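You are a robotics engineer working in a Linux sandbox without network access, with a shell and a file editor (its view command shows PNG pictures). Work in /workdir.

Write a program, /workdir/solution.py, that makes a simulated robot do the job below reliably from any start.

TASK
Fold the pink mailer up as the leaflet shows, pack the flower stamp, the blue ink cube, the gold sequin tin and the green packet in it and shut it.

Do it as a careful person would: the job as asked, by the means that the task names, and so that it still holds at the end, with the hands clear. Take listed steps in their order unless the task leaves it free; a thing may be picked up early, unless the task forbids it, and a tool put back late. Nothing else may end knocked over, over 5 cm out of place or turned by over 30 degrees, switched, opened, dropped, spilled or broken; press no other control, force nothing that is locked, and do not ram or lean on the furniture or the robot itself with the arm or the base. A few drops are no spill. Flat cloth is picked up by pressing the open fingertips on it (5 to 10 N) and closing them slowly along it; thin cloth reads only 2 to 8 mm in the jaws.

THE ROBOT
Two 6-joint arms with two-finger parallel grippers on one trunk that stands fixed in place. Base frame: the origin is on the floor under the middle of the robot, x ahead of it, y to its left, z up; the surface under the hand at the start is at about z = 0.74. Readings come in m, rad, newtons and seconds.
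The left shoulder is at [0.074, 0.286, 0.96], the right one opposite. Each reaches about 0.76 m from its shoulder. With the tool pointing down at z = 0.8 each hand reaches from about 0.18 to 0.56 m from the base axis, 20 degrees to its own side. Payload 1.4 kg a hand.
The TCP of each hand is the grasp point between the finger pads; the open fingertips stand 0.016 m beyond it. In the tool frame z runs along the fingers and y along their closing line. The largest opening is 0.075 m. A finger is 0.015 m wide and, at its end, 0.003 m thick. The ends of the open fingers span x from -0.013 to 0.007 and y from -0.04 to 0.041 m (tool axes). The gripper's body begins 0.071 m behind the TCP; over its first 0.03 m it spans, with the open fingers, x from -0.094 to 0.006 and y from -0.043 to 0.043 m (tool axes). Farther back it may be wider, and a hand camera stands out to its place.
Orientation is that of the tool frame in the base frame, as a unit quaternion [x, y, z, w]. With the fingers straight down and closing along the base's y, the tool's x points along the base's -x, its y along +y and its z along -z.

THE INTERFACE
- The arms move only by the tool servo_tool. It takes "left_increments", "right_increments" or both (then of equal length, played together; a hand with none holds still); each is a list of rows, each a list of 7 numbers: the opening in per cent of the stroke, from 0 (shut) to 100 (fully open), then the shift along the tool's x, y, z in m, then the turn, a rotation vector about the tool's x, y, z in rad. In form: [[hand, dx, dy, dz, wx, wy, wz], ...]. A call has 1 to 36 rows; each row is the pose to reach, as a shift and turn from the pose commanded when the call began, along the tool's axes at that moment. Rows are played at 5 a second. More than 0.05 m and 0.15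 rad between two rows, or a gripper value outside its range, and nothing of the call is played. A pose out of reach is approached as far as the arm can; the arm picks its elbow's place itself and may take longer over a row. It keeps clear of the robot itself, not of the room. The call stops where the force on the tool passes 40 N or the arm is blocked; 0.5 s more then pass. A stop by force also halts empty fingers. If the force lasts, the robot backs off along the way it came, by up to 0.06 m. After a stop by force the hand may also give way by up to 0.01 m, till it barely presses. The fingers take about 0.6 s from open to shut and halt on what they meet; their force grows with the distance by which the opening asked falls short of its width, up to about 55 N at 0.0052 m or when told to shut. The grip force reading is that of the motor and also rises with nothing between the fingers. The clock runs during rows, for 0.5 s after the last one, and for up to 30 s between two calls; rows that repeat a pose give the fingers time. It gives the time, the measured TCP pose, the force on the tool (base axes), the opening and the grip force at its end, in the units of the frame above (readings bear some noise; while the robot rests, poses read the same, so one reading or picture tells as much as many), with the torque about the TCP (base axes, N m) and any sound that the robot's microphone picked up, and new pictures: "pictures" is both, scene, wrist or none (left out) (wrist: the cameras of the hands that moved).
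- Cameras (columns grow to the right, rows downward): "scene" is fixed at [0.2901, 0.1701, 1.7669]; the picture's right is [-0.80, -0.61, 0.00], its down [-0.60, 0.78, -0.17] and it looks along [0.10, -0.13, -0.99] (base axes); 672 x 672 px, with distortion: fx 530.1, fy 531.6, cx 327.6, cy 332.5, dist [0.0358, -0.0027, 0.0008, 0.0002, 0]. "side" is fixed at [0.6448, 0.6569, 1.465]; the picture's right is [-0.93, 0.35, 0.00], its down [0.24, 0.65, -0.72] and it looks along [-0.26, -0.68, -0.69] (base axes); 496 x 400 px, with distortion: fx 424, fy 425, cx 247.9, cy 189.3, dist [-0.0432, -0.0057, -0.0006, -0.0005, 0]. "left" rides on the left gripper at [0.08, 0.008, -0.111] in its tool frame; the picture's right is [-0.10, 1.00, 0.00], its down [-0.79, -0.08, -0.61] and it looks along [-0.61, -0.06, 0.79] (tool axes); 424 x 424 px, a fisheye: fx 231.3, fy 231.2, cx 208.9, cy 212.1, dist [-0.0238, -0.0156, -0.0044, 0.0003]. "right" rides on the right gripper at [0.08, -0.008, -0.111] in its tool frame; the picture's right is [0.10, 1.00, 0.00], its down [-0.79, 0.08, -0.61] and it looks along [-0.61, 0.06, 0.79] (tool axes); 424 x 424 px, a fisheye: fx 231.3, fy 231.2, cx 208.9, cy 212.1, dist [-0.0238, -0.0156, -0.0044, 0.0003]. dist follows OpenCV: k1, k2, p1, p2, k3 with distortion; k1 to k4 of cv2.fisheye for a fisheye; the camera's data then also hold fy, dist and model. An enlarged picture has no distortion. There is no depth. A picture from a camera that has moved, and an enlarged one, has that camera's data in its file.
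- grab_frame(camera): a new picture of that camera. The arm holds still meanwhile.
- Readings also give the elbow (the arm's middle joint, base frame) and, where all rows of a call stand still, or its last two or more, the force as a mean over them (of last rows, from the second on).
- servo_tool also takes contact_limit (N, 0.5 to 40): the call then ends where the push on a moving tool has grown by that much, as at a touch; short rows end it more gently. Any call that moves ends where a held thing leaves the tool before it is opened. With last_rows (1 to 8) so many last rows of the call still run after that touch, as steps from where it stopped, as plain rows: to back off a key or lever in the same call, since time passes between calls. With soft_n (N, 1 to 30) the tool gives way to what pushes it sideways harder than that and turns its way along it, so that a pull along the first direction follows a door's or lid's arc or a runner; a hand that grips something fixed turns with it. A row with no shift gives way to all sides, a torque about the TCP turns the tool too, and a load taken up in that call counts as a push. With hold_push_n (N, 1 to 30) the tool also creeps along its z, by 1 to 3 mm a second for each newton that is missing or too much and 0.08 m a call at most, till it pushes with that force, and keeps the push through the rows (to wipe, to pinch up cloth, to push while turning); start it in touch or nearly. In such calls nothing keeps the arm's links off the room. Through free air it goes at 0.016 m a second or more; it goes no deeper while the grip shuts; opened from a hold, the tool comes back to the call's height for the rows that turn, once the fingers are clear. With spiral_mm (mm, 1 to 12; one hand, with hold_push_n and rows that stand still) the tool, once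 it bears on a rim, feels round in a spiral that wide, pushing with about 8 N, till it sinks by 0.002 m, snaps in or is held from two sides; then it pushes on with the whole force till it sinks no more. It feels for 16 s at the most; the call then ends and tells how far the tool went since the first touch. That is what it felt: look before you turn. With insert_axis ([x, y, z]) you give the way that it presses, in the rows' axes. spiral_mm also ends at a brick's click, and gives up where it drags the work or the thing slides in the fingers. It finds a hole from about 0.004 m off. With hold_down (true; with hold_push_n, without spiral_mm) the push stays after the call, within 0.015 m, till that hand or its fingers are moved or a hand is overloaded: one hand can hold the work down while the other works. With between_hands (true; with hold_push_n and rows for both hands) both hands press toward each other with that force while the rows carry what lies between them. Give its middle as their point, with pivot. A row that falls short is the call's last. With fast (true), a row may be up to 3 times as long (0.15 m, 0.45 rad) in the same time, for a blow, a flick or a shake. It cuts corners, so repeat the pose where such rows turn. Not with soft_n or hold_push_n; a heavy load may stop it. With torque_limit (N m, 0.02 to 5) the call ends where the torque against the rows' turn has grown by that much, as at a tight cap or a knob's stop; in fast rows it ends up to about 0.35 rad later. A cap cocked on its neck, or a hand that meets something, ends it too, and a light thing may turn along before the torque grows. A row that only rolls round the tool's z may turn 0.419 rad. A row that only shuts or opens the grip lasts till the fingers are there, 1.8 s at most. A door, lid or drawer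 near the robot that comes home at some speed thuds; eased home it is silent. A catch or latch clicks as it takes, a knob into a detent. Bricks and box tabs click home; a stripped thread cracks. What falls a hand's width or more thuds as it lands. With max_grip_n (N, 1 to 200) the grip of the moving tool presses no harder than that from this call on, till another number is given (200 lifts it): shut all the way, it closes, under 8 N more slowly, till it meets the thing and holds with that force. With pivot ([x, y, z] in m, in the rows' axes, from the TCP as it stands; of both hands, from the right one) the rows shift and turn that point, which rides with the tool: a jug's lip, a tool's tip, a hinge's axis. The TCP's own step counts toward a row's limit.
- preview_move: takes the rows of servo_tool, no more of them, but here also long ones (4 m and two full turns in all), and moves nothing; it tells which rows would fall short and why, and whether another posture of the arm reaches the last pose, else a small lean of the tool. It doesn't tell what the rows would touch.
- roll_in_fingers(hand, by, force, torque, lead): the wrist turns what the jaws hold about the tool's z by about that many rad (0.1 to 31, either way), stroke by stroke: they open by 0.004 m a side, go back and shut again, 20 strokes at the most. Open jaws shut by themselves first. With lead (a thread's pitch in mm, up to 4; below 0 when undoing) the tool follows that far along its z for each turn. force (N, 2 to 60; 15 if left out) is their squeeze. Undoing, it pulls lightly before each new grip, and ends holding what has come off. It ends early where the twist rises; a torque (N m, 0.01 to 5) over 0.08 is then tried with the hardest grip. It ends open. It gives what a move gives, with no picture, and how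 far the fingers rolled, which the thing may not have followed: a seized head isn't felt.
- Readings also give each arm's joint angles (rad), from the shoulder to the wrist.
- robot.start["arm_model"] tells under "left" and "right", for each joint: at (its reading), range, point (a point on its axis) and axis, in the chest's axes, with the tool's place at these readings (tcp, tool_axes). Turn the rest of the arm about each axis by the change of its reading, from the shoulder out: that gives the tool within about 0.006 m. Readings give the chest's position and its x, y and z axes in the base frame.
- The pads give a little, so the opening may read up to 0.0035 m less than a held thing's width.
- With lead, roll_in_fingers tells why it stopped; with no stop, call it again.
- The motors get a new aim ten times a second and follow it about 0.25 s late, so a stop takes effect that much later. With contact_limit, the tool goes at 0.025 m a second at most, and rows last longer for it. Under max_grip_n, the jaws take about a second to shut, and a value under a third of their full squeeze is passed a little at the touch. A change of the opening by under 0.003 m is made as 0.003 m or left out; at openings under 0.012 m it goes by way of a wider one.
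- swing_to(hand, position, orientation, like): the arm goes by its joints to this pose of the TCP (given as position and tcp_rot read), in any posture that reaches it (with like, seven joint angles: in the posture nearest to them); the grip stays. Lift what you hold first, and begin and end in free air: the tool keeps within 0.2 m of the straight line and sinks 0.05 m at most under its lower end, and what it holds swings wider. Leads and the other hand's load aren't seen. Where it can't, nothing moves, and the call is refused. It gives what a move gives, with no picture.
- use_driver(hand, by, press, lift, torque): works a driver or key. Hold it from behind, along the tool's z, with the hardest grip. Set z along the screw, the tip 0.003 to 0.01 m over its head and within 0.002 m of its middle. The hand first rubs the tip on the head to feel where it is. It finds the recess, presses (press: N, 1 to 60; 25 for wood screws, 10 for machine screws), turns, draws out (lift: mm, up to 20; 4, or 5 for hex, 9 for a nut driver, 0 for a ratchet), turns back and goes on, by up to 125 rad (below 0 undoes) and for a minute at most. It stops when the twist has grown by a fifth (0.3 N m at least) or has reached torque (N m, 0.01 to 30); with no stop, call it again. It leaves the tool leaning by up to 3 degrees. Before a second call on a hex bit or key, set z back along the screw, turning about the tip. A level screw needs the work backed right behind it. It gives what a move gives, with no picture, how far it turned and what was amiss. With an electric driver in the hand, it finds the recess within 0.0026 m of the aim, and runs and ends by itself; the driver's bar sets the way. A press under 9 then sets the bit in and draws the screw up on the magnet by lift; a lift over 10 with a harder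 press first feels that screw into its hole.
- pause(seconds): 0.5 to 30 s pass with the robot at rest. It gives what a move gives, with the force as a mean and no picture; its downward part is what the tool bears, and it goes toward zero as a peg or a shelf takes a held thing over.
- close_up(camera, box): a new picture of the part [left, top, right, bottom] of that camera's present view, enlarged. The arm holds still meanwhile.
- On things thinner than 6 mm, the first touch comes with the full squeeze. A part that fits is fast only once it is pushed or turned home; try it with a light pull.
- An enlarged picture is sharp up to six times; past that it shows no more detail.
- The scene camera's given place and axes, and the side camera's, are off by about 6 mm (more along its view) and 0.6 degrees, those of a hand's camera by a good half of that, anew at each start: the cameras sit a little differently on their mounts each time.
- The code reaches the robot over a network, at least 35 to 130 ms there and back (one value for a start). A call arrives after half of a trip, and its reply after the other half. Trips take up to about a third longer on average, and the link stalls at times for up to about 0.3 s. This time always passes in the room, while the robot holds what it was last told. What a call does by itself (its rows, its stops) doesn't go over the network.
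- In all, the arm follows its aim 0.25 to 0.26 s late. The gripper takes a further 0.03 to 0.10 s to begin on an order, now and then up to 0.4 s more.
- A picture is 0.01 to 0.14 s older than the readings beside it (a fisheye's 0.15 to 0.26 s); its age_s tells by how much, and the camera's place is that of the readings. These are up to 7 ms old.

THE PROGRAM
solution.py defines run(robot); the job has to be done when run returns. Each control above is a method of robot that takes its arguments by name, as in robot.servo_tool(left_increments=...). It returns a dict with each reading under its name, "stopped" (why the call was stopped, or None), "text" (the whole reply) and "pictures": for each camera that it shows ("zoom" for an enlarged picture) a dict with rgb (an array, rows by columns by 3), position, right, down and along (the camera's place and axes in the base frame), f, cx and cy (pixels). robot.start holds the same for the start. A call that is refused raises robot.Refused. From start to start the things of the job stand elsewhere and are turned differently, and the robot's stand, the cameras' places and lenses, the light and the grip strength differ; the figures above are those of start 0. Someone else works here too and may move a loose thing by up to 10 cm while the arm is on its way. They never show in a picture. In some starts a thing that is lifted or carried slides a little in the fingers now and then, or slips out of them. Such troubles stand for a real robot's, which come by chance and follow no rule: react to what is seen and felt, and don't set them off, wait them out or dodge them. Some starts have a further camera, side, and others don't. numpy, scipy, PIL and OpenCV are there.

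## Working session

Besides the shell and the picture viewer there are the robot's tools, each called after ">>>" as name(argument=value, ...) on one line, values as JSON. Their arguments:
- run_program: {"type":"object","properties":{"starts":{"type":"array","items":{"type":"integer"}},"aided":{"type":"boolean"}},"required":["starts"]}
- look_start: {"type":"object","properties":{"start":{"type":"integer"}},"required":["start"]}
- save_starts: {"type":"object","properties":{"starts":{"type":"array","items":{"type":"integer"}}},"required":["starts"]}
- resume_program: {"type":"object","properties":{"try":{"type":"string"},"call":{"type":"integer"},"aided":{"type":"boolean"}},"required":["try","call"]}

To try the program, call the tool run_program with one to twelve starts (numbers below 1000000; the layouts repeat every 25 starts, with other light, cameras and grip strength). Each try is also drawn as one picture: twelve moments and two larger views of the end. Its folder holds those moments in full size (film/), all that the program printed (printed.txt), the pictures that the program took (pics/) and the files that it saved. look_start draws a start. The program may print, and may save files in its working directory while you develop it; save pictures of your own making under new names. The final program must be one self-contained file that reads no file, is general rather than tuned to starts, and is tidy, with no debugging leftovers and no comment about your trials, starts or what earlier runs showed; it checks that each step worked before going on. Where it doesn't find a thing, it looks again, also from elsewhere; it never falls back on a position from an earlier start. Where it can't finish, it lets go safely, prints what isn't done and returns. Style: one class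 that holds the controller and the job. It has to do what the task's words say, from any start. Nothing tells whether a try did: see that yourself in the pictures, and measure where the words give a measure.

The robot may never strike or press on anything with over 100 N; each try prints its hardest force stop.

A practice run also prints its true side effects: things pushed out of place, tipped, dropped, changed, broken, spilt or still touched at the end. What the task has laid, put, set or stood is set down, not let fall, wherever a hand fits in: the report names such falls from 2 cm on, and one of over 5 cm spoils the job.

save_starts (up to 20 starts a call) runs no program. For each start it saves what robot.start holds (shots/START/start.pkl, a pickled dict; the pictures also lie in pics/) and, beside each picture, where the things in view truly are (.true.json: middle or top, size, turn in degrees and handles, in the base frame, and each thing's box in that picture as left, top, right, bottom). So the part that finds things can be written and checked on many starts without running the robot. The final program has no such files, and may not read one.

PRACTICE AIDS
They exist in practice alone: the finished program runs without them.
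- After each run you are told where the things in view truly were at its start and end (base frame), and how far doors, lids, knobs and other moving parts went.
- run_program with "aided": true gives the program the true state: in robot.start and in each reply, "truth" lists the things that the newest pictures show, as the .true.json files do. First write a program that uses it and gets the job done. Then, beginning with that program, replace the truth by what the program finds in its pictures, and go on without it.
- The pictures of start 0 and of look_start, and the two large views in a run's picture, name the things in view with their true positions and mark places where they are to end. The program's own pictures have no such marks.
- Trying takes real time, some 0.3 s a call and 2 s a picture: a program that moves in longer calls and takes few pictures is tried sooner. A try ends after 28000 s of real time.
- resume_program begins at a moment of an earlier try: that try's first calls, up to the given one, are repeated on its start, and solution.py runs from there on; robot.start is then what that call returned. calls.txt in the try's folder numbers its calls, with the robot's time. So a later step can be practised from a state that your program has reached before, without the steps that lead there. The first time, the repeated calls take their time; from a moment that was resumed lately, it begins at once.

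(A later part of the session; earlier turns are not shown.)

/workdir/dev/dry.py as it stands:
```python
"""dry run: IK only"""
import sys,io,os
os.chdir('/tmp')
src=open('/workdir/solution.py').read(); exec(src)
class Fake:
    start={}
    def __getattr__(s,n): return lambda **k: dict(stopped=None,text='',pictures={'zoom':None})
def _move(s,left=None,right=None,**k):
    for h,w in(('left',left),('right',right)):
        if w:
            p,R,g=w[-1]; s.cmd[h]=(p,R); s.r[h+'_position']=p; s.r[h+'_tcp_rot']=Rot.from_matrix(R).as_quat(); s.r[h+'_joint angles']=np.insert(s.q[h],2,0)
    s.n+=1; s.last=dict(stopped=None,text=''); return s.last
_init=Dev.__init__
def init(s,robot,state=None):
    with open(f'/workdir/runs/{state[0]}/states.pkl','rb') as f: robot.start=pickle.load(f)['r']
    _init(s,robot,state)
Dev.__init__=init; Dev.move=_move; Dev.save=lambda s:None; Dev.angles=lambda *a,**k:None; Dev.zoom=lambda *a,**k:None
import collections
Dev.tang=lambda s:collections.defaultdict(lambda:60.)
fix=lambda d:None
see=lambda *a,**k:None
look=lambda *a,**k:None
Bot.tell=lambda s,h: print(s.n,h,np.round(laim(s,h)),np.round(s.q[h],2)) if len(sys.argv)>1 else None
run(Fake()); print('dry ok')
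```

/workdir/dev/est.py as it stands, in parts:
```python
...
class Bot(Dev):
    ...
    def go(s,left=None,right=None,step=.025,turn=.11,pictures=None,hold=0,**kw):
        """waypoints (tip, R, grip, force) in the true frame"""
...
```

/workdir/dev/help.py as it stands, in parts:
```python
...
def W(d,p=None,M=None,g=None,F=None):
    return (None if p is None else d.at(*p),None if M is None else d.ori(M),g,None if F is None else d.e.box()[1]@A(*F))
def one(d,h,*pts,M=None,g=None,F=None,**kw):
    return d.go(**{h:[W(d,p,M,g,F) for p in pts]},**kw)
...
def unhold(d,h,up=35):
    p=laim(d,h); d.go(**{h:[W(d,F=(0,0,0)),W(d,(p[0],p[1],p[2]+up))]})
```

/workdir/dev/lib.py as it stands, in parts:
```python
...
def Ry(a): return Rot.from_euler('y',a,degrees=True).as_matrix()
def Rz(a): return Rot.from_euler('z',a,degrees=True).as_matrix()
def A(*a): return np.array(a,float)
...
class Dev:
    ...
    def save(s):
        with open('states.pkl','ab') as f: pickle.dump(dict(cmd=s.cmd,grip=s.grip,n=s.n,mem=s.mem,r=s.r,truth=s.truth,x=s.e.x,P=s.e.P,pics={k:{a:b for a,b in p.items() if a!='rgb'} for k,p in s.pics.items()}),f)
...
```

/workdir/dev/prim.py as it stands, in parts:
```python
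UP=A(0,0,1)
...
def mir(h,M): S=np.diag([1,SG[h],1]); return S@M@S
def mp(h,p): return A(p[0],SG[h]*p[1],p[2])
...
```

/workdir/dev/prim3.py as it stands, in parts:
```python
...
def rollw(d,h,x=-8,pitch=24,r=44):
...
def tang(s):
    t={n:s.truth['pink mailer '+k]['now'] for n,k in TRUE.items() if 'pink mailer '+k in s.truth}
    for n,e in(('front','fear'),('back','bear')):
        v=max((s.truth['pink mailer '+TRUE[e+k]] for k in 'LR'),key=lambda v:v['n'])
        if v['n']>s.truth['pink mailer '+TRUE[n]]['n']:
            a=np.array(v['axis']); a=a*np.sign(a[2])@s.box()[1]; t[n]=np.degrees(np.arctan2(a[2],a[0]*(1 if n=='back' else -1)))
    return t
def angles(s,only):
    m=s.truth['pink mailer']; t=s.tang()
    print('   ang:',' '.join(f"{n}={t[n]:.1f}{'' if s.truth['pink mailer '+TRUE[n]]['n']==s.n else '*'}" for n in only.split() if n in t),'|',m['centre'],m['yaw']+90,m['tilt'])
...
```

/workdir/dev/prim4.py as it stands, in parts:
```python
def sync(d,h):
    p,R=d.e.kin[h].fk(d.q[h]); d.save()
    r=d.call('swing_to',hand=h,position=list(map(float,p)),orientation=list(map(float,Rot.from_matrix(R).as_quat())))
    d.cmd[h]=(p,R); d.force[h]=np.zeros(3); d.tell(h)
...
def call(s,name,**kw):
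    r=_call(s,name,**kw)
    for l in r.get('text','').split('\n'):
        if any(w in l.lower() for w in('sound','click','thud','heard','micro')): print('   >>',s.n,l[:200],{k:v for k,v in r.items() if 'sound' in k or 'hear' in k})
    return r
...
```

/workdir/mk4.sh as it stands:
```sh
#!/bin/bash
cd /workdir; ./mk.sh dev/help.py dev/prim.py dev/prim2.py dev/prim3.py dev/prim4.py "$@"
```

>>> resume_program(try="072_start12", call=169, aided=true)

```text
start 12: the program ran to its end; ended at 375 s after 10 calls; force stops 0; side effects: swap box right side is still touched; swap box right inner is still touched; picture: runs/077_start12/film.png
truly, at the start (base frame, m): pink mailer middle [0.445, 0.045, 0.741], turned -89.0 degrees; flower stamp middle [0.395, -0.292, 0.757], turned -95.0 degrees; pink mailer inside top [0.449, 0.045, 0.743], turned -89.0 degrees; blue ink cube middle [0.467, -0.305, 0.757], turned -109.0 degrees; gold sequin tin middle [0.54, -0.319, 0.757], turned -101.0 degrees; green packet middle [0.611, -0.332, 0.757], turned -97.0 degrees; pink mailer front wall middle [0.353, 0.043, 0.741], turned to 0.0 degrees (shut 90.0, open 0.0); pink mailer right front ear middle [0.357, -0.08, 0.741], turned to -0.0 degrees (shut 90.0, open 0.0); pink mailer left front ear middle [0.351, 0.165, 0.741], turned to -0.0 degrees (shut 90.0, open 0.0); pink mailer right outer wall middle [0.449, -0.085, 0.741], turned to 0.0 degrees (shut 90.0, open 0.0); pink mailer left outer wall middle [0.442, 0.175, 0.741], turned to 0.0 degrees (shut 90.0, open 0.0); swap goods board middle [0.503, -0.312, 0.744], turned -101.0 degrees; pink mailer right inner wall middle [0.45, -0.154, 0.741], turned to 0.0 degrees (shut 90.0, open 0.0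); pink mailer right wall top middle [0.449, -0.12, 0.741], turned to 0.0 degrees (shut 90.0, open 0.0); pink mailer left wall top middle [0.441, 0.21, 0.741], turned to 0.0 degrees (shut 90.0, open 0.0); pink mailer left inner wall middle [0.441, 0.244, 0.741], turned to 0.0 degrees (shut 90.0, open 0.0)
truly, at the end (base frame, m): pink mailer middle [0.406, 0.116, 0.741], turned -84.0 degrees; flower stamp middle [0.395, -0.292, 0.757], turned -95.0 degrees; pink mailer inside top [0.41, 0.117, 0.743], turned -84.0 degrees; blue ink cube middle [0.467, -0.305, 0.757], turned -109.0 degrees; gold sequin tin middle [0.54, -0.319, 0.757], turned -101.0 degrees; green packet middle [0.611, -0.332, 0.757], turned -97.0 degrees; pink mailer right inner wall middle [0.415, 0.025, 0.776], turned to 109.8 degrees (shut 90.0, open 0.0); pink mailer right outer wall middle [0.416, 0.019, 0.773], turned to 90.1 degrees (shut 90.0, open 0.0); pink mailer right front ear middle [0.382, 0.018, 0.772], turned to 89.7 degrees (shut 90.0, open 0.0); pink mailer right wall top middle [0.416, 0.022, 0.806], turned to 70.3 degrees (shut 90.0, open 0.0); pink mailer left wall top middle [0.396, 0.211, 0.805], turned to 80.3 degrees (shut 90.0, open 0.0); pink mailer left inner wall middle [0.396, 0.207, 0.775], turned to 99.0 degrees (shut 90.0, open 0.0); pink mailer left outer wall middle [0.395, 0.214, 0.773], turned to 89.6 degrees (shut 90.0, open 0.0); pink mailer left front ear middle [0.362, 0.207, 0.772], turned to 89.6 degrees (shut 90.0, open 0.0); pink mailer left back ear middle [0.431, 0.215, 0.773], turned to 89.5 degrees (shut 90.0, open 0.0); pink mailer left lid wing middle [0.483, 0.236, 0.86], turned to 2.6 degrees (shut 90.0, open 0.0)
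truly, parts that move: pink mailer front wall turns from 90 (shut) to 0 (open) degrees: 0 at the start, 0 to 90.2 on the way, 90.2 at the end; pink mailer right front ear turns from 90 (shut) to 0 (open) degrees: -0 at the start, -0 to 89.8 on the way, 89.7 at the end; pink mailer left front ear turns from 90 (shut) to 0 (open) degrees: -0 at the start, -0 to 89.8 on the way, 89.6 at the end; pink mailer right outer wall turns from 90 (shut) to 0 (open) degrees: 0 at the start, 0 to 90.3 on the way, 90.1 at the end; pink mailer left outer wall turns from 90 (shut) to 0 (open) degrees: 0 at the start, 0 to 90.3 on the way, 89.6 at the end; pink mailer right inner wall turns from 90 (shut) to 0 (open) degrees: 0 at the start, 0 to 109.8 on the way, 109.8 at the end; pink mailer right wall top turns from 90 (shut) to 0 (open) degrees: 0 at the start, 0 to 70.5 on the way, 70.3 at the end; pink mailer left wall top turns from 90 (shut) to 0 (open) degrees: 0 at the start, 0 to 97.8 on the way, 80.3 at the end
#170 t=363.7 l tip=[-3.3 87.6 27.2] err=[ 4.7 -8.2  2.2] rot=2.7 F=[ 1.3 -1.9  0.4] gap=28.0
   ang: outerL=89.1 topL=97.7 innerL=62.5 topR=70.3 innerR=109.8 | [0.407, 0.115, 0.741] 6.0 0
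#171 t=365.7 l tip=[-4.8 92.1 31.8] err=[ 3.2 -1.7 -0.2] rot=0.6 F=[ 0.1  0.1 -3. ] gap=8.4
   ang: outerL=90.1 topL=67.8 innerL=112.2 topR=70.5 innerR=109.5 | [0.406, 0.116, 0.742] 6.0 0
47.8
#172 t=367.1 l tip=[-5.4 91.9 30.6] err=[ 2.6 -1.9  0.6] rot=0.5 F=[-0.7 -0.9 -0.7] gap=9.0
   ang: outerL=90.1 topL=68.0 innerL=112.0 topR=70.5 innerR=109.6 | [0.406, 0.116, 0.742] 6.0 0
15.0
#173 t=368.0 l tip=[-6.1 91.9 28.7] err=[ 1.9 -1.9  2.7] rot=0.5 F=[-1.5 -0.1  8. ] gap=9.0
   ang: outerL=90.0 topL=68.6 innerL=111.4 topR=70.3 innerR=109.7 | [0.406, 0.116, 0.741] 6.0 0
14.7
#174 t=369.0 l tip=[-6.1 92.1 28.2] err=[ 1.9 -1.7  5.2] rot=0.5 F=[-2.3  1.2 11.8] gap=9.0
   ang: outerL=89.9 topL=72.3 innerL=107.9 topR=70.3 innerR=109.8 | [0.406, 0.116, 0.741] 6.0 0
15.0
   >> 175 heard: click, click {'heard': 'click, click'}
#175 t=370.0 l tip=[-5.6 91.9 25.3] err=[ 2.4 -1.9  5.3] rot=0.6 F=[-4.2  1.1 18. ] gap=9.2
   >> heard: click, click
   ang: outerL=90.2 topL=80.4 innerL=99.9 topR=70.3 innerR=109.8 | [0.406, 0.116, 0.741] 6.0 0
16.1
#176 t=371.0 l tip=[-4.7 92.5 23. ] err=[ 3.3 -1.3  6. ] rot=0.7 F=[-3.4  1.1 18.3] gap=9.2
   ang: outerL=90.2 topL=80.5 innerL=99.9 topR=70.3 innerR=109.8 | [0.406, 0.116, 0.741] 6.0 0
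16.1
#177 t=371.9 l tip=[-3.9 91.4 19.2] err=[ 4.1 -2.4  5.2] rot=0.9 F=[-3.7  1.8 18.1] gap=9.2
   ang: outerL=90.3 topL=80.5 innerL=99.9 topR=70.3 innerR=109.8 | [0.406, 0.116, 0.741] 6.0 0
16.0
#178 t=373.1 l tip=[-6.9 92.6 17.8] err=[ 1.1 -1.2  0.8] rot=0.5 F=[-0.4  0.  -0.2] gap=30.2
   ang: outerL=89.6 topL=80.3 innerL=99.0 topR=70.3 innerR=109.8 | [0.406, 0.116, 0.741] 6.0 0
#179 t=374.5 l tip=[ -7.2  94.6 100.3] err=[ 0.8 -0.2  0.3] rot=0.5 F=[-0.2 -0.9 -0.5] gap=30.2
   ang: outerL=89.6 topL=80.3 innerL=99.0 topR=70.3 innerR=109.8 | [0.406, 0.116, 0.741] 6.0 0
```

```bash
cd /workdir; cat >> dev/prim4.py <<'E'
def seat(d,h,O):
    w,roll=rollw(d,h)
    d.go(**{h:[w(94.3,30,0,0)]},hold=3,max_grip_n=55); d.go(**{h:[w(94.3,29,0,0)]},hold=3,pictures='wrist',max_grip_n=14); d.angles(O)
    for z in(23,19,15,11):
        r=d.go(**{h:[w(94.3,z,0,0)]},hold=1,pictures='wrist'); d.angles(O)
        if 'click' in (r.get('heard') or '') or d.F(h)[2]>30: break
    d.go(**{h:[w(94.3-15,z+5,0,30)]},hold=2,max_grip_n=200); d.go(**{h:[w(94.8-15,100,0,30)]},pictures='wrist'); d.angles(O)
def stand(d,h,O,N=22,x=-5,lean=30,gap=60):
    d.off[h]=A(.006,0,.016); M=mir(h,Rz(-90)@Ry(-lean))
    one(d,h,mp(h,(x,100,100)),mp(h,(x,94,74)),M=M,g=gap/.75)
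    F=N*.3; d.go(**{h:[W(d,mp(h,(x,94,66))),W(d,F=(0,0,-F))]},step=.005,hold=1,pictures='wrist'); d.angles(O)
    for k in range(4):
        f=d.F(h)[2]
        if f>N-3: break
        F+=min(8,(N-f)*.55); d.go(**{h:[W(d,F=(0,0,-F))]},pictures='wrist'); d.angles(O)
def lidpt(L,r,y,w=0,b=88): return A(61.5,0,1.5)+Ry(-b)@A(63.2,0,0)+Ry(-L)@A(r,y,w)
def pinch(d,h,O,L0,L=96,lean=55,r=104,y=42):
    d.off[h]=A(0,0,.016)
    def w(L,gap,out=0,r=r): 
        M=Ry(90-L)@Rz(-90)@Ry(-lean); return W(d,mp(h,lidpt(L,r,y)+M@UP*out),mir(h,M),gap/.75)
    d.go(**{h:[w(L0,60,100,r+30)]}); d.go(**{h:[w(L0,60,60,r+8),w(L0,60)]},pictures='wrist')
    d.go(**{h:[w(L0,20),w(L0,0)]},hold=3,max_grip_n=40); d.go(**{h:[w(L,0)]},pictures='wrist'); d.angles(O)
    return w
def wing(d,h,O,L=96,top=160,wait=5,r=74,rad=40):
    d.off[h]=A(0,0,.016)
    def w(a,F=0,out=0):
        c,s=np.cos(np.radians(a)),np.sin(np.radians(a)); n=A(0,s,-c)
        M=Ry(90-L-np.interp(a,(60,150),(0,22)))@Rz(-90)@Ry(-55)
        return W(d,mp(h,lidpt(L,r,87.4+rad*c+4*n[1]+out,rad*s+4*n[2])),mir(h,M),0,mp(h,-Ry(-L)@n*F))
    d.go(**{h:[w(-25,0,70)]}); d.go(**{h:[w(-25)]})
    d.go(**{h:[w(a,1) for a in np.linspace(-25,90,9)[1:]]},step=.015,pictures='wrist'); d.angles(O)
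    d.go(**{h:[w(a,1.5) for a in np.linspace(90,top,7)[1:]]},step=.015,pictures='wrist',hold=1); d.angles(O)
    d.call('pause',seconds=wait)
    d.go(**{h:[w(a) for a in np.linspace(top,75,6)[1:]]+[w(75,0,70)]},pictures='both'); d.angles(O)
E
cat > dev/e56.py <<'E'
def run(robot):
    d=Bot(robot,('077_start12',179)); O='front back lid outerL topL innerL topR innerR'
    seat(d,'right',O); sync(d,'right'); sync(d,'left'); fix(d)
    stand(d,'left',O); unhold(d,'left',60); stand(d,'right',O); fix(d)
    O='back lid tuck wingL wingR'; h='left'; d.off[h]=A(0,0,.016); M=Rz(-90)@Ry(-55)
    one(d,h,lidpt(70,80,190,-20),lidpt(70,80,70,-20),M=M,g=0); one(d,h,*[lidpt(L,80,70,-5) for L in(70,85,100,115)],pictures='both'); d.angles(O)
    one(d,h,lidpt(80,80,70,-10),lidpt(80,80,190,-10),pictures='both'); d.angles(O)
    unhold(d,'right',60); fix(d); t=d.tang()
    p=pinch(d,'right',O,t['back']+t['lid'] if t['lid']>-15 else 88); wing(d,'left',O)
    d.go(right=[p(90,0),p(90,50),p(90,50),p(90,50,100,130)],pictures='both',max_grip_n=200); d.angles(O); fix(d)
    p=pinch(d,'left',O,90); wing(d,'right',O)
    d.save()
E
./mk4.sh dev/e56.py; python3 dev/dry.py v | tail -50
```

```text
180 right [ -8. -94.  30.] [0.79 0.79 1.52 0.5  1.81 0.6 ]
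181 right [ -8. -94.  29.] [0.79 0.79 1.53 0.5  1.81 0.6 ]
182 right [ -8. -94.  23.] [0.79 0.8  1.53 0.48 1.81 0.6 ]
183 right [ -8. -94.  19.] [0.79 0.81 1.53 0.47 1.81 0.6 ]
184 right [ -8. -94.  15.] [0.79 0.82 1.54 0.46 1.81 0.6 ]
185 right [ -8. -94.  11.] [0.79 0.83 1.54 0.44 1.81 0.6 ]
186 right [ -8. -94.  16.] [0.79 0.82 1.54 0.46 1.81 0.6 ]
187 right [ -8. -95. 100.] [0.79 0.68 1.41 0.72 1.81 0.6 ]
188 right [ -8. -95. 100.] [0.79 0.68 1.41 0.72 1.81 0.6 ]
189 left [ -8.  95. 100.] [0.32 0.16 2.18 0.4  1.79 0.43]
190 left [-5. 94. 74.] [ 0.15  0.34  2.06  0.6   1.12 -1.25]
191 left [-5. 94. 66.] [ 0.15  0.35  2.07  0.57  1.12 -1.25]
192 left [-5. 94. 66.] [ 0.15  0.35  2.07  0.57  1.12 -1.25]
193 left [-5. 94. 66.] [ 0.15  0.35  2.07  0.57  1.12 -1.25]
194 left [-5. 94. 66.] [ 0.15  0.35  2.07  0.57  1.12 -1.25]
195 left [-5. 94. 66.] [ 0.15  0.35  2.07  0.57  1.12 -1.25]
196 left [ -5.  94. 126.] [ 0.15  0.24  1.95  0.8   1.12 -1.25]
197 right [ -5. -94.  74.] [ 0.65  0.74  1.43  0.68  1.11 -0.99]
198 right [ -5. -94.  66.] [ 0.65  0.75  1.45  0.66  1.11 -0.99]
199 right [ -5. -94.  66.] [ 0.65  0.75  1.45  0.66  1.11 -0.99]
200 right [ -5. -94.  66.] [ 0.65  0.75  1.45  0.66  1.11 -0.99]
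201 right [ -5. -94.  66.] [ 0.65  0.75  1.45  0.66  1.11 -0.99]
202 right [ -5. -94.  66.] [ 0.65  0.75  1.45  0.66  1.11 -0.99]
203 left [110.  70. 133.] [-0.04  0.68  1.44  0.93  0.67 -1.43]
204 left [ 34.  70. 139.] [-0.02  0.4   1.85  0.77  0.67 -1.41]
205 left [ 87. 190. 142.] [-0.32  0.74  1.31  1.39  0.7  -1.91]
206 right [ -5. -94. 126.] [ 0.65  0.68  1.32  0.86  1.11 -0.99]
207 right [ -32. -124.  230.] [ 0.53  0.02  2.13  0.11  0.87 -1.14]
208 right [ 12. -42. 155.] [ 0.67  0.42  1.98 -0.2   0.98 -1.03]
209 right [ 12. -42. 155.] [ 0.67  0.42  1.98 -0.2   0.98 -1.03]
210 right [ 53. -42. 168.] [ 0.56  0.7   1.32  0.48  0.76 -0.94]
211 left [ 76. 192. 140.] [-0.34  0.63  1.51  1.24  0.69 -1.95]
212 left [ 76. 122. 140.] [-0.16  0.52  1.67  0.93  0.66 -1.65]
213 left [ 16.  91. 134.] [-0.08  0.21  2.16  0.5   0.67 -1.51]
214 left [ 39.  51. 136.] [ 0.05  0.16  2.35 -0.03  0.75 -1.32]
216 left [ 19. 172. 134.] [-0.33  0.38  1.92  1.    0.67 -1.94]
217 right [  64. -124.  252.] [ 0.38  0.75  0.87  1.14  0.64 -1.14]
218 left [ 64. 124. 256.] [-0.17  0.48  1.26  1.49  0.67 -1.65]
219 left [ 64.  42. 169.] [ 0.04  0.45  1.66  0.82  0.68 -1.29]
220 left [ 64.  42. 169.] [ 0.04  0.45  1.66  0.82  0.68 -1.29]
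221 left [ 53.  42. 168.] [ 0.05  0.34  1.84  0.65  0.69 -1.28]
222 right [  76. -192.  140.] [ 0.24  0.72  1.37  0.76  0.61 -1.38]
223 right [  76. -122.  140.] [ 0.39  0.74  1.35  0.58  0.67 -1.16]
224 right [ 16. -91. 134.] [ 0.51  0.49  1.83  0.14  0.77 -1.04]
225 right [ 39. -51. 136.] [ 0.61  0.52  1.88 -0.16  0.93 -1.05]
227 right [  19. -172.  134.] [ 0.32  0.47  1.81  0.41  0.65 -1.27]
dry ok
```

```bash
cd /workdir; ls; ls dev; wc -l dev/*.py; cat mk4.sh; cat dev/e56.py
```

```text
dev
last.sh
mk.sh
mk4.sh
mo.py
pics
runs
shots
solution.py
start0
v
dry.py
e1.py
e10.py
e11.py
e12.py
e13.py
e14.py
e15.py
e16.py
e17.py
e18.py
e19.py
e2.py
e20.py
e21.py
e22.py
e23.py
e24.py
e25.py
e26.py
e27.py
e28.py
e29.py
e3.py
e30.py
e31.py
e32.py
e33.py
e34.py
e35.py
e36.py
e37.py
e38.py
e39.py
e4.py
e40.py
e41.py
e42.py
e43.py
e44.py
e45.py
e46.py
e47.py
e48.py
e49.py
e5.py
e50.py
e51.py
e52.py
e53.py
e54.py
e55.py
e56.py
e6.py
e7.py
e8.py
e9.py
est.py
geo.py
help.py
kin.py
lib.py
model.py
prim.py
prim2.py
prim3.py
prim4.py
probe.py
util.py
wall.py
    24 dev/dry.py
    14 dev/e1.py
    17 dev/e10.py
    15 dev/e11.py
    18 dev/e12.py
    16 dev/e13.py
    13 dev/e14.py
    15 dev/e15.py
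    12 dev/e16.py
    10 dev/e17.py
    15 dev/e18.py
    25 dev/e19.py
    16 dev/e2.py
    23 dev/e20.py
    22 dev/e21.py
     7 dev/e22.py
     5 dev/e23.py
    15 dev/e24.py
    23 dev/e25.py
    16 dev/e26.py
    24 dev/e27.py
    11 dev/e28.py
     8 dev/e29.py
    16 dev/e3.py
    14 dev/e30.py
    12 dev/e31.py
    27 dev/e32.py
    35 dev/e33.py
     3 dev/e34.py
     4 dev/e35.py
     9 dev/e36.py
    10 dev/e37.py
    17 dev/e38.py
    11 dev/e39.py
    17 dev/e4.py
     9 dev/e40.py
    12 dev/e41.py
    16 dev/e42.py
    13 dev/e43.py
    10 dev/e44.py
    11 dev/e45.py
    12 dev/e46.py
    14 dev/e47.py
    19 dev/e48.py
    14 dev/e49.py
    17 dev/e5.py
    15 dev/e50.py
    18 dev/e51.py
     7 dev/e52.py
    10 dev/e53.py
     4 dev/e54.py
    12 dev/e55.py
    12 dev/e56.py
     5 dev/e6.py
    16 dev/e7.py
    10 dev/e8.py
    16 dev/e9.py
   189 dev/est.py
    42 dev/geo.py
    46 dev/help.py
    30 dev/kin.py
    95 dev/lib.py
    84 dev/model.py
   302 dev/prim.py
    87 dev/prim2.py
    85 dev/prim3.py
    86 dev/prim4.py
    15 dev/probe.py
    12 dev/util.py
    11 dev/wall.py
  1895 total
#!/bin/bash
cd /workdir; ./mk.sh dev/help.py dev/prim.py dev/prim2.py dev/prim3.py dev/prim4.py "$@"
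def run(robot):
    d=Bot(robot,('077_start12',179)); O='front back lid outerL topL innerL topR innerR'
    seat(d,'right',O); sync(d,'right'); sync(d,'left'); fix(d)
    stand(d,'left',O); unhold(d,'left',60); stand(d,'right',O); fix(d)
    O='back lid tuck wingL wingR'; h='left'; d.off[h]=A(0,0,.016); M=Rz(-90)@Ry(-55)
    one(d,h,lidpt(70,80,190,-20),lidpt(70,80,70,-20),M=M,g=0); one(d,h,*[lidpt(L,80,70,-5) for L in(70,85,100,115)],pictures='both'); d.angles(O)
    one(d,h,lidpt(80,80,70,-10),lidpt(80,80,190,-10),pictures='both'); d.angles(O)
    unhold(d,'right',60); fix(d); t=d.tang()
    p=pinch(d,'right',O,t['back']+t['lid'] if t['lid']>-15 else 88); wing(d,'left',O)
    d.go(right=[p(90,0),p(90,50),p(90,50),p(90,50,100,130)],pictures='both',max_grip_n=200); d.angles(O); fix(d)
    p=pinch(d,'left',O,90); wing(d,'right',O)
    d.save()
```

```bash
cd /workdir; cat dev/lib.py dev/model.py dev/kin.py
```

```text
import numpy as np, cv2, pickle, os, json, time
from scipy.spatial.transform import Rotation as Rot, Slerp
np.set_printoptions(precision=4, suppress=True, linewidth=170)
DOWN=np.diag([-1.,1.,-1.])
def Rx(a): return Rot.from_euler('x',a,degrees=True).as_matrix()
def Ry(a): return Rot.from_euler('y',a,degrees=True).as_matrix()
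def Rz(a): return Rot.from_euler('z',a,degrees=True).as_matrix()
def A(*a): return np.array(a,float)
def project(pic,P):
    P=np.asarray(P,float).reshape(-1,3)-pic['position']
    x,y,z=P@np.asarray(pic['right']),P@np.asarray(pic['down']),P@np.asarray(pic['along'])
    fy=pic.get('fy',pic['f']); d=pic.get('dist')
    if pic.get('model')=='fisheye':
        r=np.hypot(x,y)+1e-12; t=np.minimum(np.arctan2(r,z),1.35); t2=t*t
        s=t*(1+t2*(d[0]+t2*(d[1]+t2*(d[2]+t2*d[3]))))/r; x,y=x*s,y*s
    else:
        z=np.maximum(z,.005); x,y=x/z,y/z
        if d is not None:
            r2=x*x+y*y; k=1+r2*(d[0]+r2*(d[1]+r2*d[4]))
            x,y=x*k+2*d[2]*x*y+d[3]*(r2+2*x*x), y*k+d[2]*(r2+2*y*y)+2*d[3]*x*y
    return np.c_[pic['f']*x+pic['cx'],fy*y+pic['cy']]
class Dev:
    def __init__(s,robot,state=None):
        s.robot=robot; s.r=dict(robot.start); s.n=0; s.pics=dict(robot.start.get('pictures',{})); s.truth={}
        s.cmd={h:s.pose(h) for h in('left','right')}; s.grip={'left':100.,'right':100.}; s.mem={}
        s.note(robot.start)
        if state:
            with open(f'/workdir/runs/{state[0]}/states.pkl','rb') as f:
                while True:
                    try: t=pickle.load(f)
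                    except EOFError: break
                    if t['n']==state[1]: st=t
            s.st=st
            s.cmd,s.grip,s.n,s.mem=st['cmd'],st['grip'],st['n'],st['mem']
            s.r={**st['r'],**s.r}; s.pics={**st['pics'],**s.pics}; s.truth={**st['truth'],**s.truth}
    def note(s,r):
        s.r.update({k:v for k,v in r.items() if k not in('pictures','truth')})
        for k,p in r.get('pictures',{}).items(): s.pics[k]=p
        for t in r.get('truth',[]) or []: s.truth[t['name']]=dict(t,n=s.n)
    def call(s,name,**kw):
        r=getattr(s.robot,name)(**kw); s.n+=1; s.note(r); s.last=r
        return r
    def save(s):
        with open('states.pkl','ab') as f: pickle.dump(dict(cmd=s.cmd,grip=s.grip,n=s.n,mem=s.mem,r=s.r,truth=s.truth,x=s.e.x,P=s.e.P,pics={k:{a:b for a,b in p.items() if a!='rgb'} for k,p in s.pics.items()}),f)
    def pose(s,h): return np.array(s.r[h+'_position'],float),Rot.from_quat(s.r[h+'_tcp_rot']).as_matrix()
    def F(s,h): return np.array(s.r[h+'_contact_force'])
    def dense(s,h,way,step,turn):
        p,R=s.cmd[h]; g=s.grip[h]; out=[]
        for w in way:
            p1=p if w[0] is None else np.asarray(w[0],float); R1=R if len(w)<2 or w[1] is None else w[1]; g1=g if len(w)<3 or w[2] is None else w[2]
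            rv=Rot.from_matrix(R.T@R1).as_rotvec()
            n=max(1,int(np.ceil(max(np.linalg.norm(p1-p)/step,np.linalg.norm(rv)/turn)-1e-6)))
            for i in range(1,n+1): out.append((p+(p1-p)*i/n,R@Rot.from_rotvec(rv*i/n).as_matrix(),g+(g1-g)*i/n))
            p,R,g=p1,R1,g1
        return out
    def move(s,left=None,right=None,step=.03,turn=.12,pictures=None,quiet=False,**kw):
        import re
        ways={h:s.dense(h,w,step,turn) for h,w in(('left',left),('right',right)) if w}
        n=max(len(w) for w in ways.values())
        for w in ways.values(): w+= [w[-1]]*(n-len(w))
        for i in range(0,n,36):
            args={}
            for h,w in ways.items():
                p0,R0=s.cmd[h]
                args[h+'_increments']=[[float(np.clip(g,0,100)),*map(float,R0.T@(p-p0)),*map(float,Rot.from_matrix(R0.T@R).as_rotvec())] for p,R,g in w[i:i+36]]
            if pictures and i+36>=n: args['pictures']=pictures
            r=s.call('servo_tool',**args,**kw)
            if r['stopped']:
                print('STOPPED',r['stopped'][:90])
                k=i+int(re.search(r'row (\d+)',r['stopped']).group(1))-1
                rest={h:ways[h][k:] if h in ways else [(*s.cmd[h],s.grip[h])] for h in s.cmd}
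                for h in s.cmd: s.cmd[h]=s.pose(h); s.grip[h]=rest[h][0][2]
                if 'left the tool' in r['stopped']: return s.move(**rest,step=step,turn=turn,pictures=pictures,quiet=quiet,**kw)
                break
            for h,w in ways.items():
                p,R,g=w[i:i+36][-1]; s.cmd[h]=(p,R); s.grip[h]=g
        if not quiet:
            for h in ways: s.show(h)
        return r
    def show(s,h):
        p,R=s.pose(h); pc,Rc=s.cmd[h]
        print(f'#{s.n} t={s.r["t"]} {h} p={p} err={np.round((p-pc)*1000,1)} rot={np.round(np.degrees(Rot.from_matrix(R@Rc.T).as_rotvec()),1)} F={s.F(h)} gap={s.r[h+"_finger_gap"]} gf={s.r[h+"_grasp_force"]} q={np.round(np.delete(s.r[h+"_joint angles"],2),2)}')
    def zoom(s,cam,P,half):
        pic=s.pics[cam]; uv=project(pic,P)[0]
        d=np.linalg.norm(np.asarray(P)-pic['position']); k=half*pic['f']/d
        W,H={'scene':(672,672),'side':(496,400)}.get(cam,(424,424))
        u=np.clip(uv[0],k,W-k); v=np.clip(uv[1],k*H/W,H-k*H/W)
        r=s.call('close_up',camera=cam,box=[int(u-k),int(v-k*H/W),int(u+k),int(v+k*H/W)])
        return r['pictures']['zoom']
    def angles(s,only=None):
        t={n:s.truth.get('pink mailer '+k) for n,k in TRUE.items()}; m=s.truth['pink mailer']
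        print('   ang:',' '.join(f"{n}={v['now']:.1f}{'' if v['n']==s.n else '*'}" for n,v in t.items() if v and (n in only.split() if only else abs(v['now'])>.4)),'|',m['centre'],m['yaw']+90,m['tilt'])
    def tang(s): return {n:s.truth['pink mailer '+k]['now'] for n,k in TRUE.items() if 'pink mailer '+k in s.truth}
    def box(s):
        m=s.truth['pink mailer']; return A(*m['centre'][:2],.74),Rz(m['yaw']+90)
def _mir(pts): return [(x,-y) for x,y in pts][::-1]
def _panels():
    ear=[(64.3,94.8),(122,94.8),(120,127),(106,152),(68,152),(64.3,148)]
    notch=[(-124.3+11*np.cos(a),11*np.sin(a)) for a in np.radians([90,60,30,0,-30,-60,-90])]
    corner=[(277.5+22*np.sin(a),60.2+22*np.cos(a)) for a in np.radians([90,67.5,45,22.5,0])]
    P={'base':(None,None,None,[(-61.5,-98.2),(61.5,-98.2),(61.5,98.2),(-61.5,98.2)]),
       'front':('base',(-61.5,0),(0,1),[(-61.5,-94.8),(-61.5,94.8),(-124.3,94.8)]+notch+[(-124.3,-94.8)]),
       'back':('base',(61.5,0),(0,-1),[(61.5,94.8),(61.5,-94.8),(124.7,-94.8),(124.7,94.8)]),
       'lid':('back',(124.7,0),(0,-1),[(124.7,87.4),(124.7,-87.4),(243.8,-87.4),(243.8,87.4)]),
       'tuck':('lid',(243.8,0),(0,-1),[(243.8,82.2),(243.8,-82.2)]+_mir(corner)+corner)}
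    side={'fear':('front',94.8,[(-122,94.8),(-64.3,94.8),(-64.3,148),(-68,152),(-106,152),(-120,127)]),
          'bear':('back',94.8,ear),
          'outer':('base',98.2,[(-61.5,98.2),(61.5,98.2),(62.8,105),(62.8,161.3),(-62.8,161.3),(-62.8,105)]),
          'top':('outer',161.3,[(-58.7,161.3),(58.7,161.3),(58.4,168.1),(-58.4,168.1)]),
          'inner':('top',168.1,[(-58.4,168.1),(58.4,168.1),(55.8,228.5),(44.5,228.5),(42.5,231.5),(22.5,231.5),(20.5,228.5),(-20.5,228.5),(-22.5,231.5),(-42.5,231.5),(-44.5,228.5),(-55.8,228.5)]),
          'wing':('lid',87.4,[(127,87.4),(236,87.4),(217.5,140.5),(177,140.5),(163,132.5),(151,124),(139,112.5),(132,104),(128,96)])}
    for s,t in((1,'L'),(-1,'R')):
        for n,(par,y,pts) in side.items():
            if s<0: pts=[(x,-y_) for x,y_ in [pts[1],pts[0]]+pts[:1:-1]]
            P[n+t]=(par+t if par in side else par,(0,s*y),(s,0),pts)
    return {n:(par,h and A(*h,1.5)/1000,ax and A(*ax,0),np.c_[np.array(pts,float),np.full(len(pts),1.5)]/1000) for n,(par,h,ax,pts) in P.items()}
PANELS=_panels()
SLOTS=[np.array([(x-12.5,y-2.2,1.5),(x-12.5,y+2.2,1.5),(x+12.5,y+2.2,1.5),(x+12.5,y-2.2,1.5)])/1000 for x in(-32.5,32.5) for y in(-91.4,91.4)]
TRUE={'front':'front wall','back':'back wall','lid':'lid','tuck':'tuck flap'}
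for t,w in(('L','left'),('R','right')):
    TRUE.update({'fear'+t:w+' front ear','bear'+t:w+' back ear','outer'+t:w+' outer wall','top'+t:w+' wall top','inner'+t:w+' inner wall','wing'+t:w+' lid wing'})
def frames(ang):
    T={}
    for n,(par,h,ax,pts) in PANELS.items():
        if par is None: T[n]=(np.eye(3),np.zeros(3)); continue
        R=cv2.Rodrigues(ax*np.radians(ang.get(n,0.)))[0]; Rp,tp=T[par]
        T[n]=(Rp@R,Rp@(h-R@h)+tp)
    return T
def chroma(rgb):
    f=cv2.GaussianBlur(rgb.astype(np.float32),(0,0),.7)
    return (f[...,0]+f[...,2]-2*f[...,1])/(f.sum(2)+40)
def flat_edges(step=.004):
    pts,nor=[],[]
    loops=[p[3] for p in PANELS.values()]+SLOTS
    for poly in loops:
        for a,b in zip(poly,np.roll(poly,-1,0)):
            L=np.linalg.norm(b-a); k=int(L/step)
            for t in (np.arange(k)+.5)/max(k,1):
                pts.append(a+(b-a)*t); nor.append(np.cross((b-a)/L,A(0,0,1)))
    pts,nor=np.array(pts),np.array(nor)
    def inside(q): 
        f=lambda poly: cv2.pointPolygonTest((poly[:,:2]*1000).astype(np.float32),(float(q[0]*1000),float(q[1]*1000)),False)>=0
        return any(f(p[3]) for p in PANELS.values()) and not any(f(s) for s in SLOTS)
    keep=np.array([not inside(p+n*.0012) and not inside(p+n*.0036) for p,n in zip(pts,nor)])
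    return pts[keep],nor[keep]
FE,FN=flat_edges()
def moved(pic,x):
    R=Rot.from_rotvec(x[3:6]).as_matrix()
    return dict(pic,position=pic['position']+x[:3],right=R@pic['right'],down=R@pic['down'],along=R@pic['along'])
def fit_cam(pic,c,B,verbose=False):
    """camera pose correction from the flat blank at c,B"""
    ch=chroma(pic['rgb']); H,W=ch.shape; x=np.zeros(6)
    lum=cv2.GaussianBlur(pic['rgb'].astype(np.float32).sum(2),(0,0),.7)
    P=FE@B.T+c; N=FN@B.T
    for it,rad in enumerate([30,30,20,20,12,12,6,6,3,3,3]):
        cam=moved(pic,x); view=P-cam['position']
        Q=P+np.sign((view*N).sum(1))[:,None]*A(0,0,.0015)
        uv=project(cam,Q); t=project(cam,Q+np.cross(A(0,0,1),N)*.001)-uv; n=np.c_[t[:,1],-t[:,0]]; n/=np.linalg.norm(n,axis=1)[:,None]
        n*=np.sign(((project(cam,Q+N*.001)-uv)*n).sum(1))[:,None]
        s=np.arange(-rad-2,rad+2.01,.5); g=(uv[:,None]+s[None,:,None]*n[:,None]).astype(np.float32)
        v=cv2.remap(ch,g[...,0],g[...,1],cv2.INTER_LINEAR,borderValue=np.nan); l=cv2.remap(lum,g[...,0],g[...,1],cv2.INTER_LINEAR)
        d=np.nan_to_num(v[:,:-4]-v[:,4:]); s2=s[2:-2]; d[(l[:,4:]<.4*l[:,:-4])]=0
        j=np.clip((d*np.exp(-.5*(s2/rad/1.5)**2)).argmax(1),1,len(s2)-2); i=np.arange(len(j)); a,b,e=d[i,j-1],d[i,j],d[i,j+1]
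        off=s2[j]+.5*np.clip(.5*(a-e)/np.minimum(a-2*b+e,-1e-9),-1,1); ok=(b>.05)&(view@cam['along']>.02)
        J=np.stack([((project(moved(pic,x+dx),Q)-uv)*n).sum(1)/1e-4 for dx in np.eye(6)*1e-4],1)
        dx=np.zeros(6); pr=np.diag(1/A(.02,.02,.02,.08,.08,.08)**2)
        for _ in range(5):
            sg=max(.4,rad/4); w=ok/(1+((off-J@dx)/sg)**2)/sg**2
            dx=np.linalg.solve(J.T@(J*w[:,None])+pr,J.T@(w*off)-pr@x)
        x+=dx
    res=(off-J@dx)[ok]
    return x,ok.sum(),np.median(abs(res))
def draw(pic,c,B,ang={},k=2):
    im=cv2.resize(pic['rgb'],None,fx=k,fy=k,interpolation=cv2.INTER_CUBIC); T=frames(ang)
    for n,poly in [(n,p[3]) for n,p in PANELS.items()]+[('base',s) for s in SLOTS]:
        R,t=T[n]; q=np.concatenate([np.linspace(a,b,8) for a,b in zip(poly,np.roll(poly,-1,0))])
        uv=(project(pic,(q@R.T+t)@B.T+c)+.5)*k-.5
        cv2.polylines(im,[np.round(np.clip(uv,-5e3,5e3)*16).astype(np.int32)],True,(0,0,255),1,cv2.LINE_AA,4)
    return im
def rod(v): return cv2.Rodrigues(np.asarray(v,float))[0]
def rvec(R): return Rot.from_matrix(R).as_rotvec()
class Kin:
    def __init__(s,m,chest):
        k=[0,1,3,4,5,6]
        s.at=np.array(m['at'])[k]; s.lim=np.array(m['range'])[k]; s.pt=np.array(m['point'])[k]+chest; s.ax=np.array(m['axis'])[k]
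        s.ax/=np.linalg.norm(s.ax,axis=1)[:,None]
        s.tcp=np.array(m['tcp'])+chest; s.R=Rot.from_matrix(np.array(m['tool_axes']).T).as_matrix()
    def fk(s,q,full=False):
        R=np.eye(3); t=np.zeros(3); P=[]; X=[]
        for p,a,d in zip(s.pt,s.ax,q-s.at):
            P.append(R@p+t); X.append(R@a); r=rod(a*d); t=t+R@(p-r@p); R=R@r
        if full: return R@s.tcp+t,R@s.R,np.array(P),np.array(X)
        return R@s.tcp+t,R@s.R
    def ik(s,p,R,q,margin=.03,shift=0,off=np.zeros(3)):
        """p is the place of the point off; the turn gives way first"""
        q=np.array(q,float); lo,hi=s.lim[:,0]+margin,s.lim[:,1]-margin; lo[2]=.36; lo=lo+shift; hi=hi+shift
        for w in(.2,.015):
            for _ in range(25):
                p0,R0,P,X=s.fk(q,True); p0=p0+R0@off; e=np.r_[p-p0,w*cv2.Rodrigues(R@R0.T)[0].ravel()]
                if np.linalg.norm(e)<1e-4: return q,0.,0.
                J=np.c_[np.cross(X,p0-P),w*X].T; free=np.ones(6,bool)
                for k in range(3):
                    Jf=J*free; dq=np.linalg.solve(Jf.T@Jf+w*w*2.5e-4*np.eye(6),Jf.T@e); stuck=((q<=lo)&(dq<0))|((q>=hi)&(dq>0))
                    if not (stuck&free).any(): break
                    free&=~stuck
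                q=np.clip(q+dq*min(1,.3/(abs(dq).max()+1e-12)),lo,hi)
                if abs(dq).max()<1e-3: break
        return q,np.linalg.norm(e[:3]),np.degrees(np.linalg.norm(e[3:])/w)
def qof(r,h): return np.delete(np.array(r[h+'_joint angles'],float),2)
```

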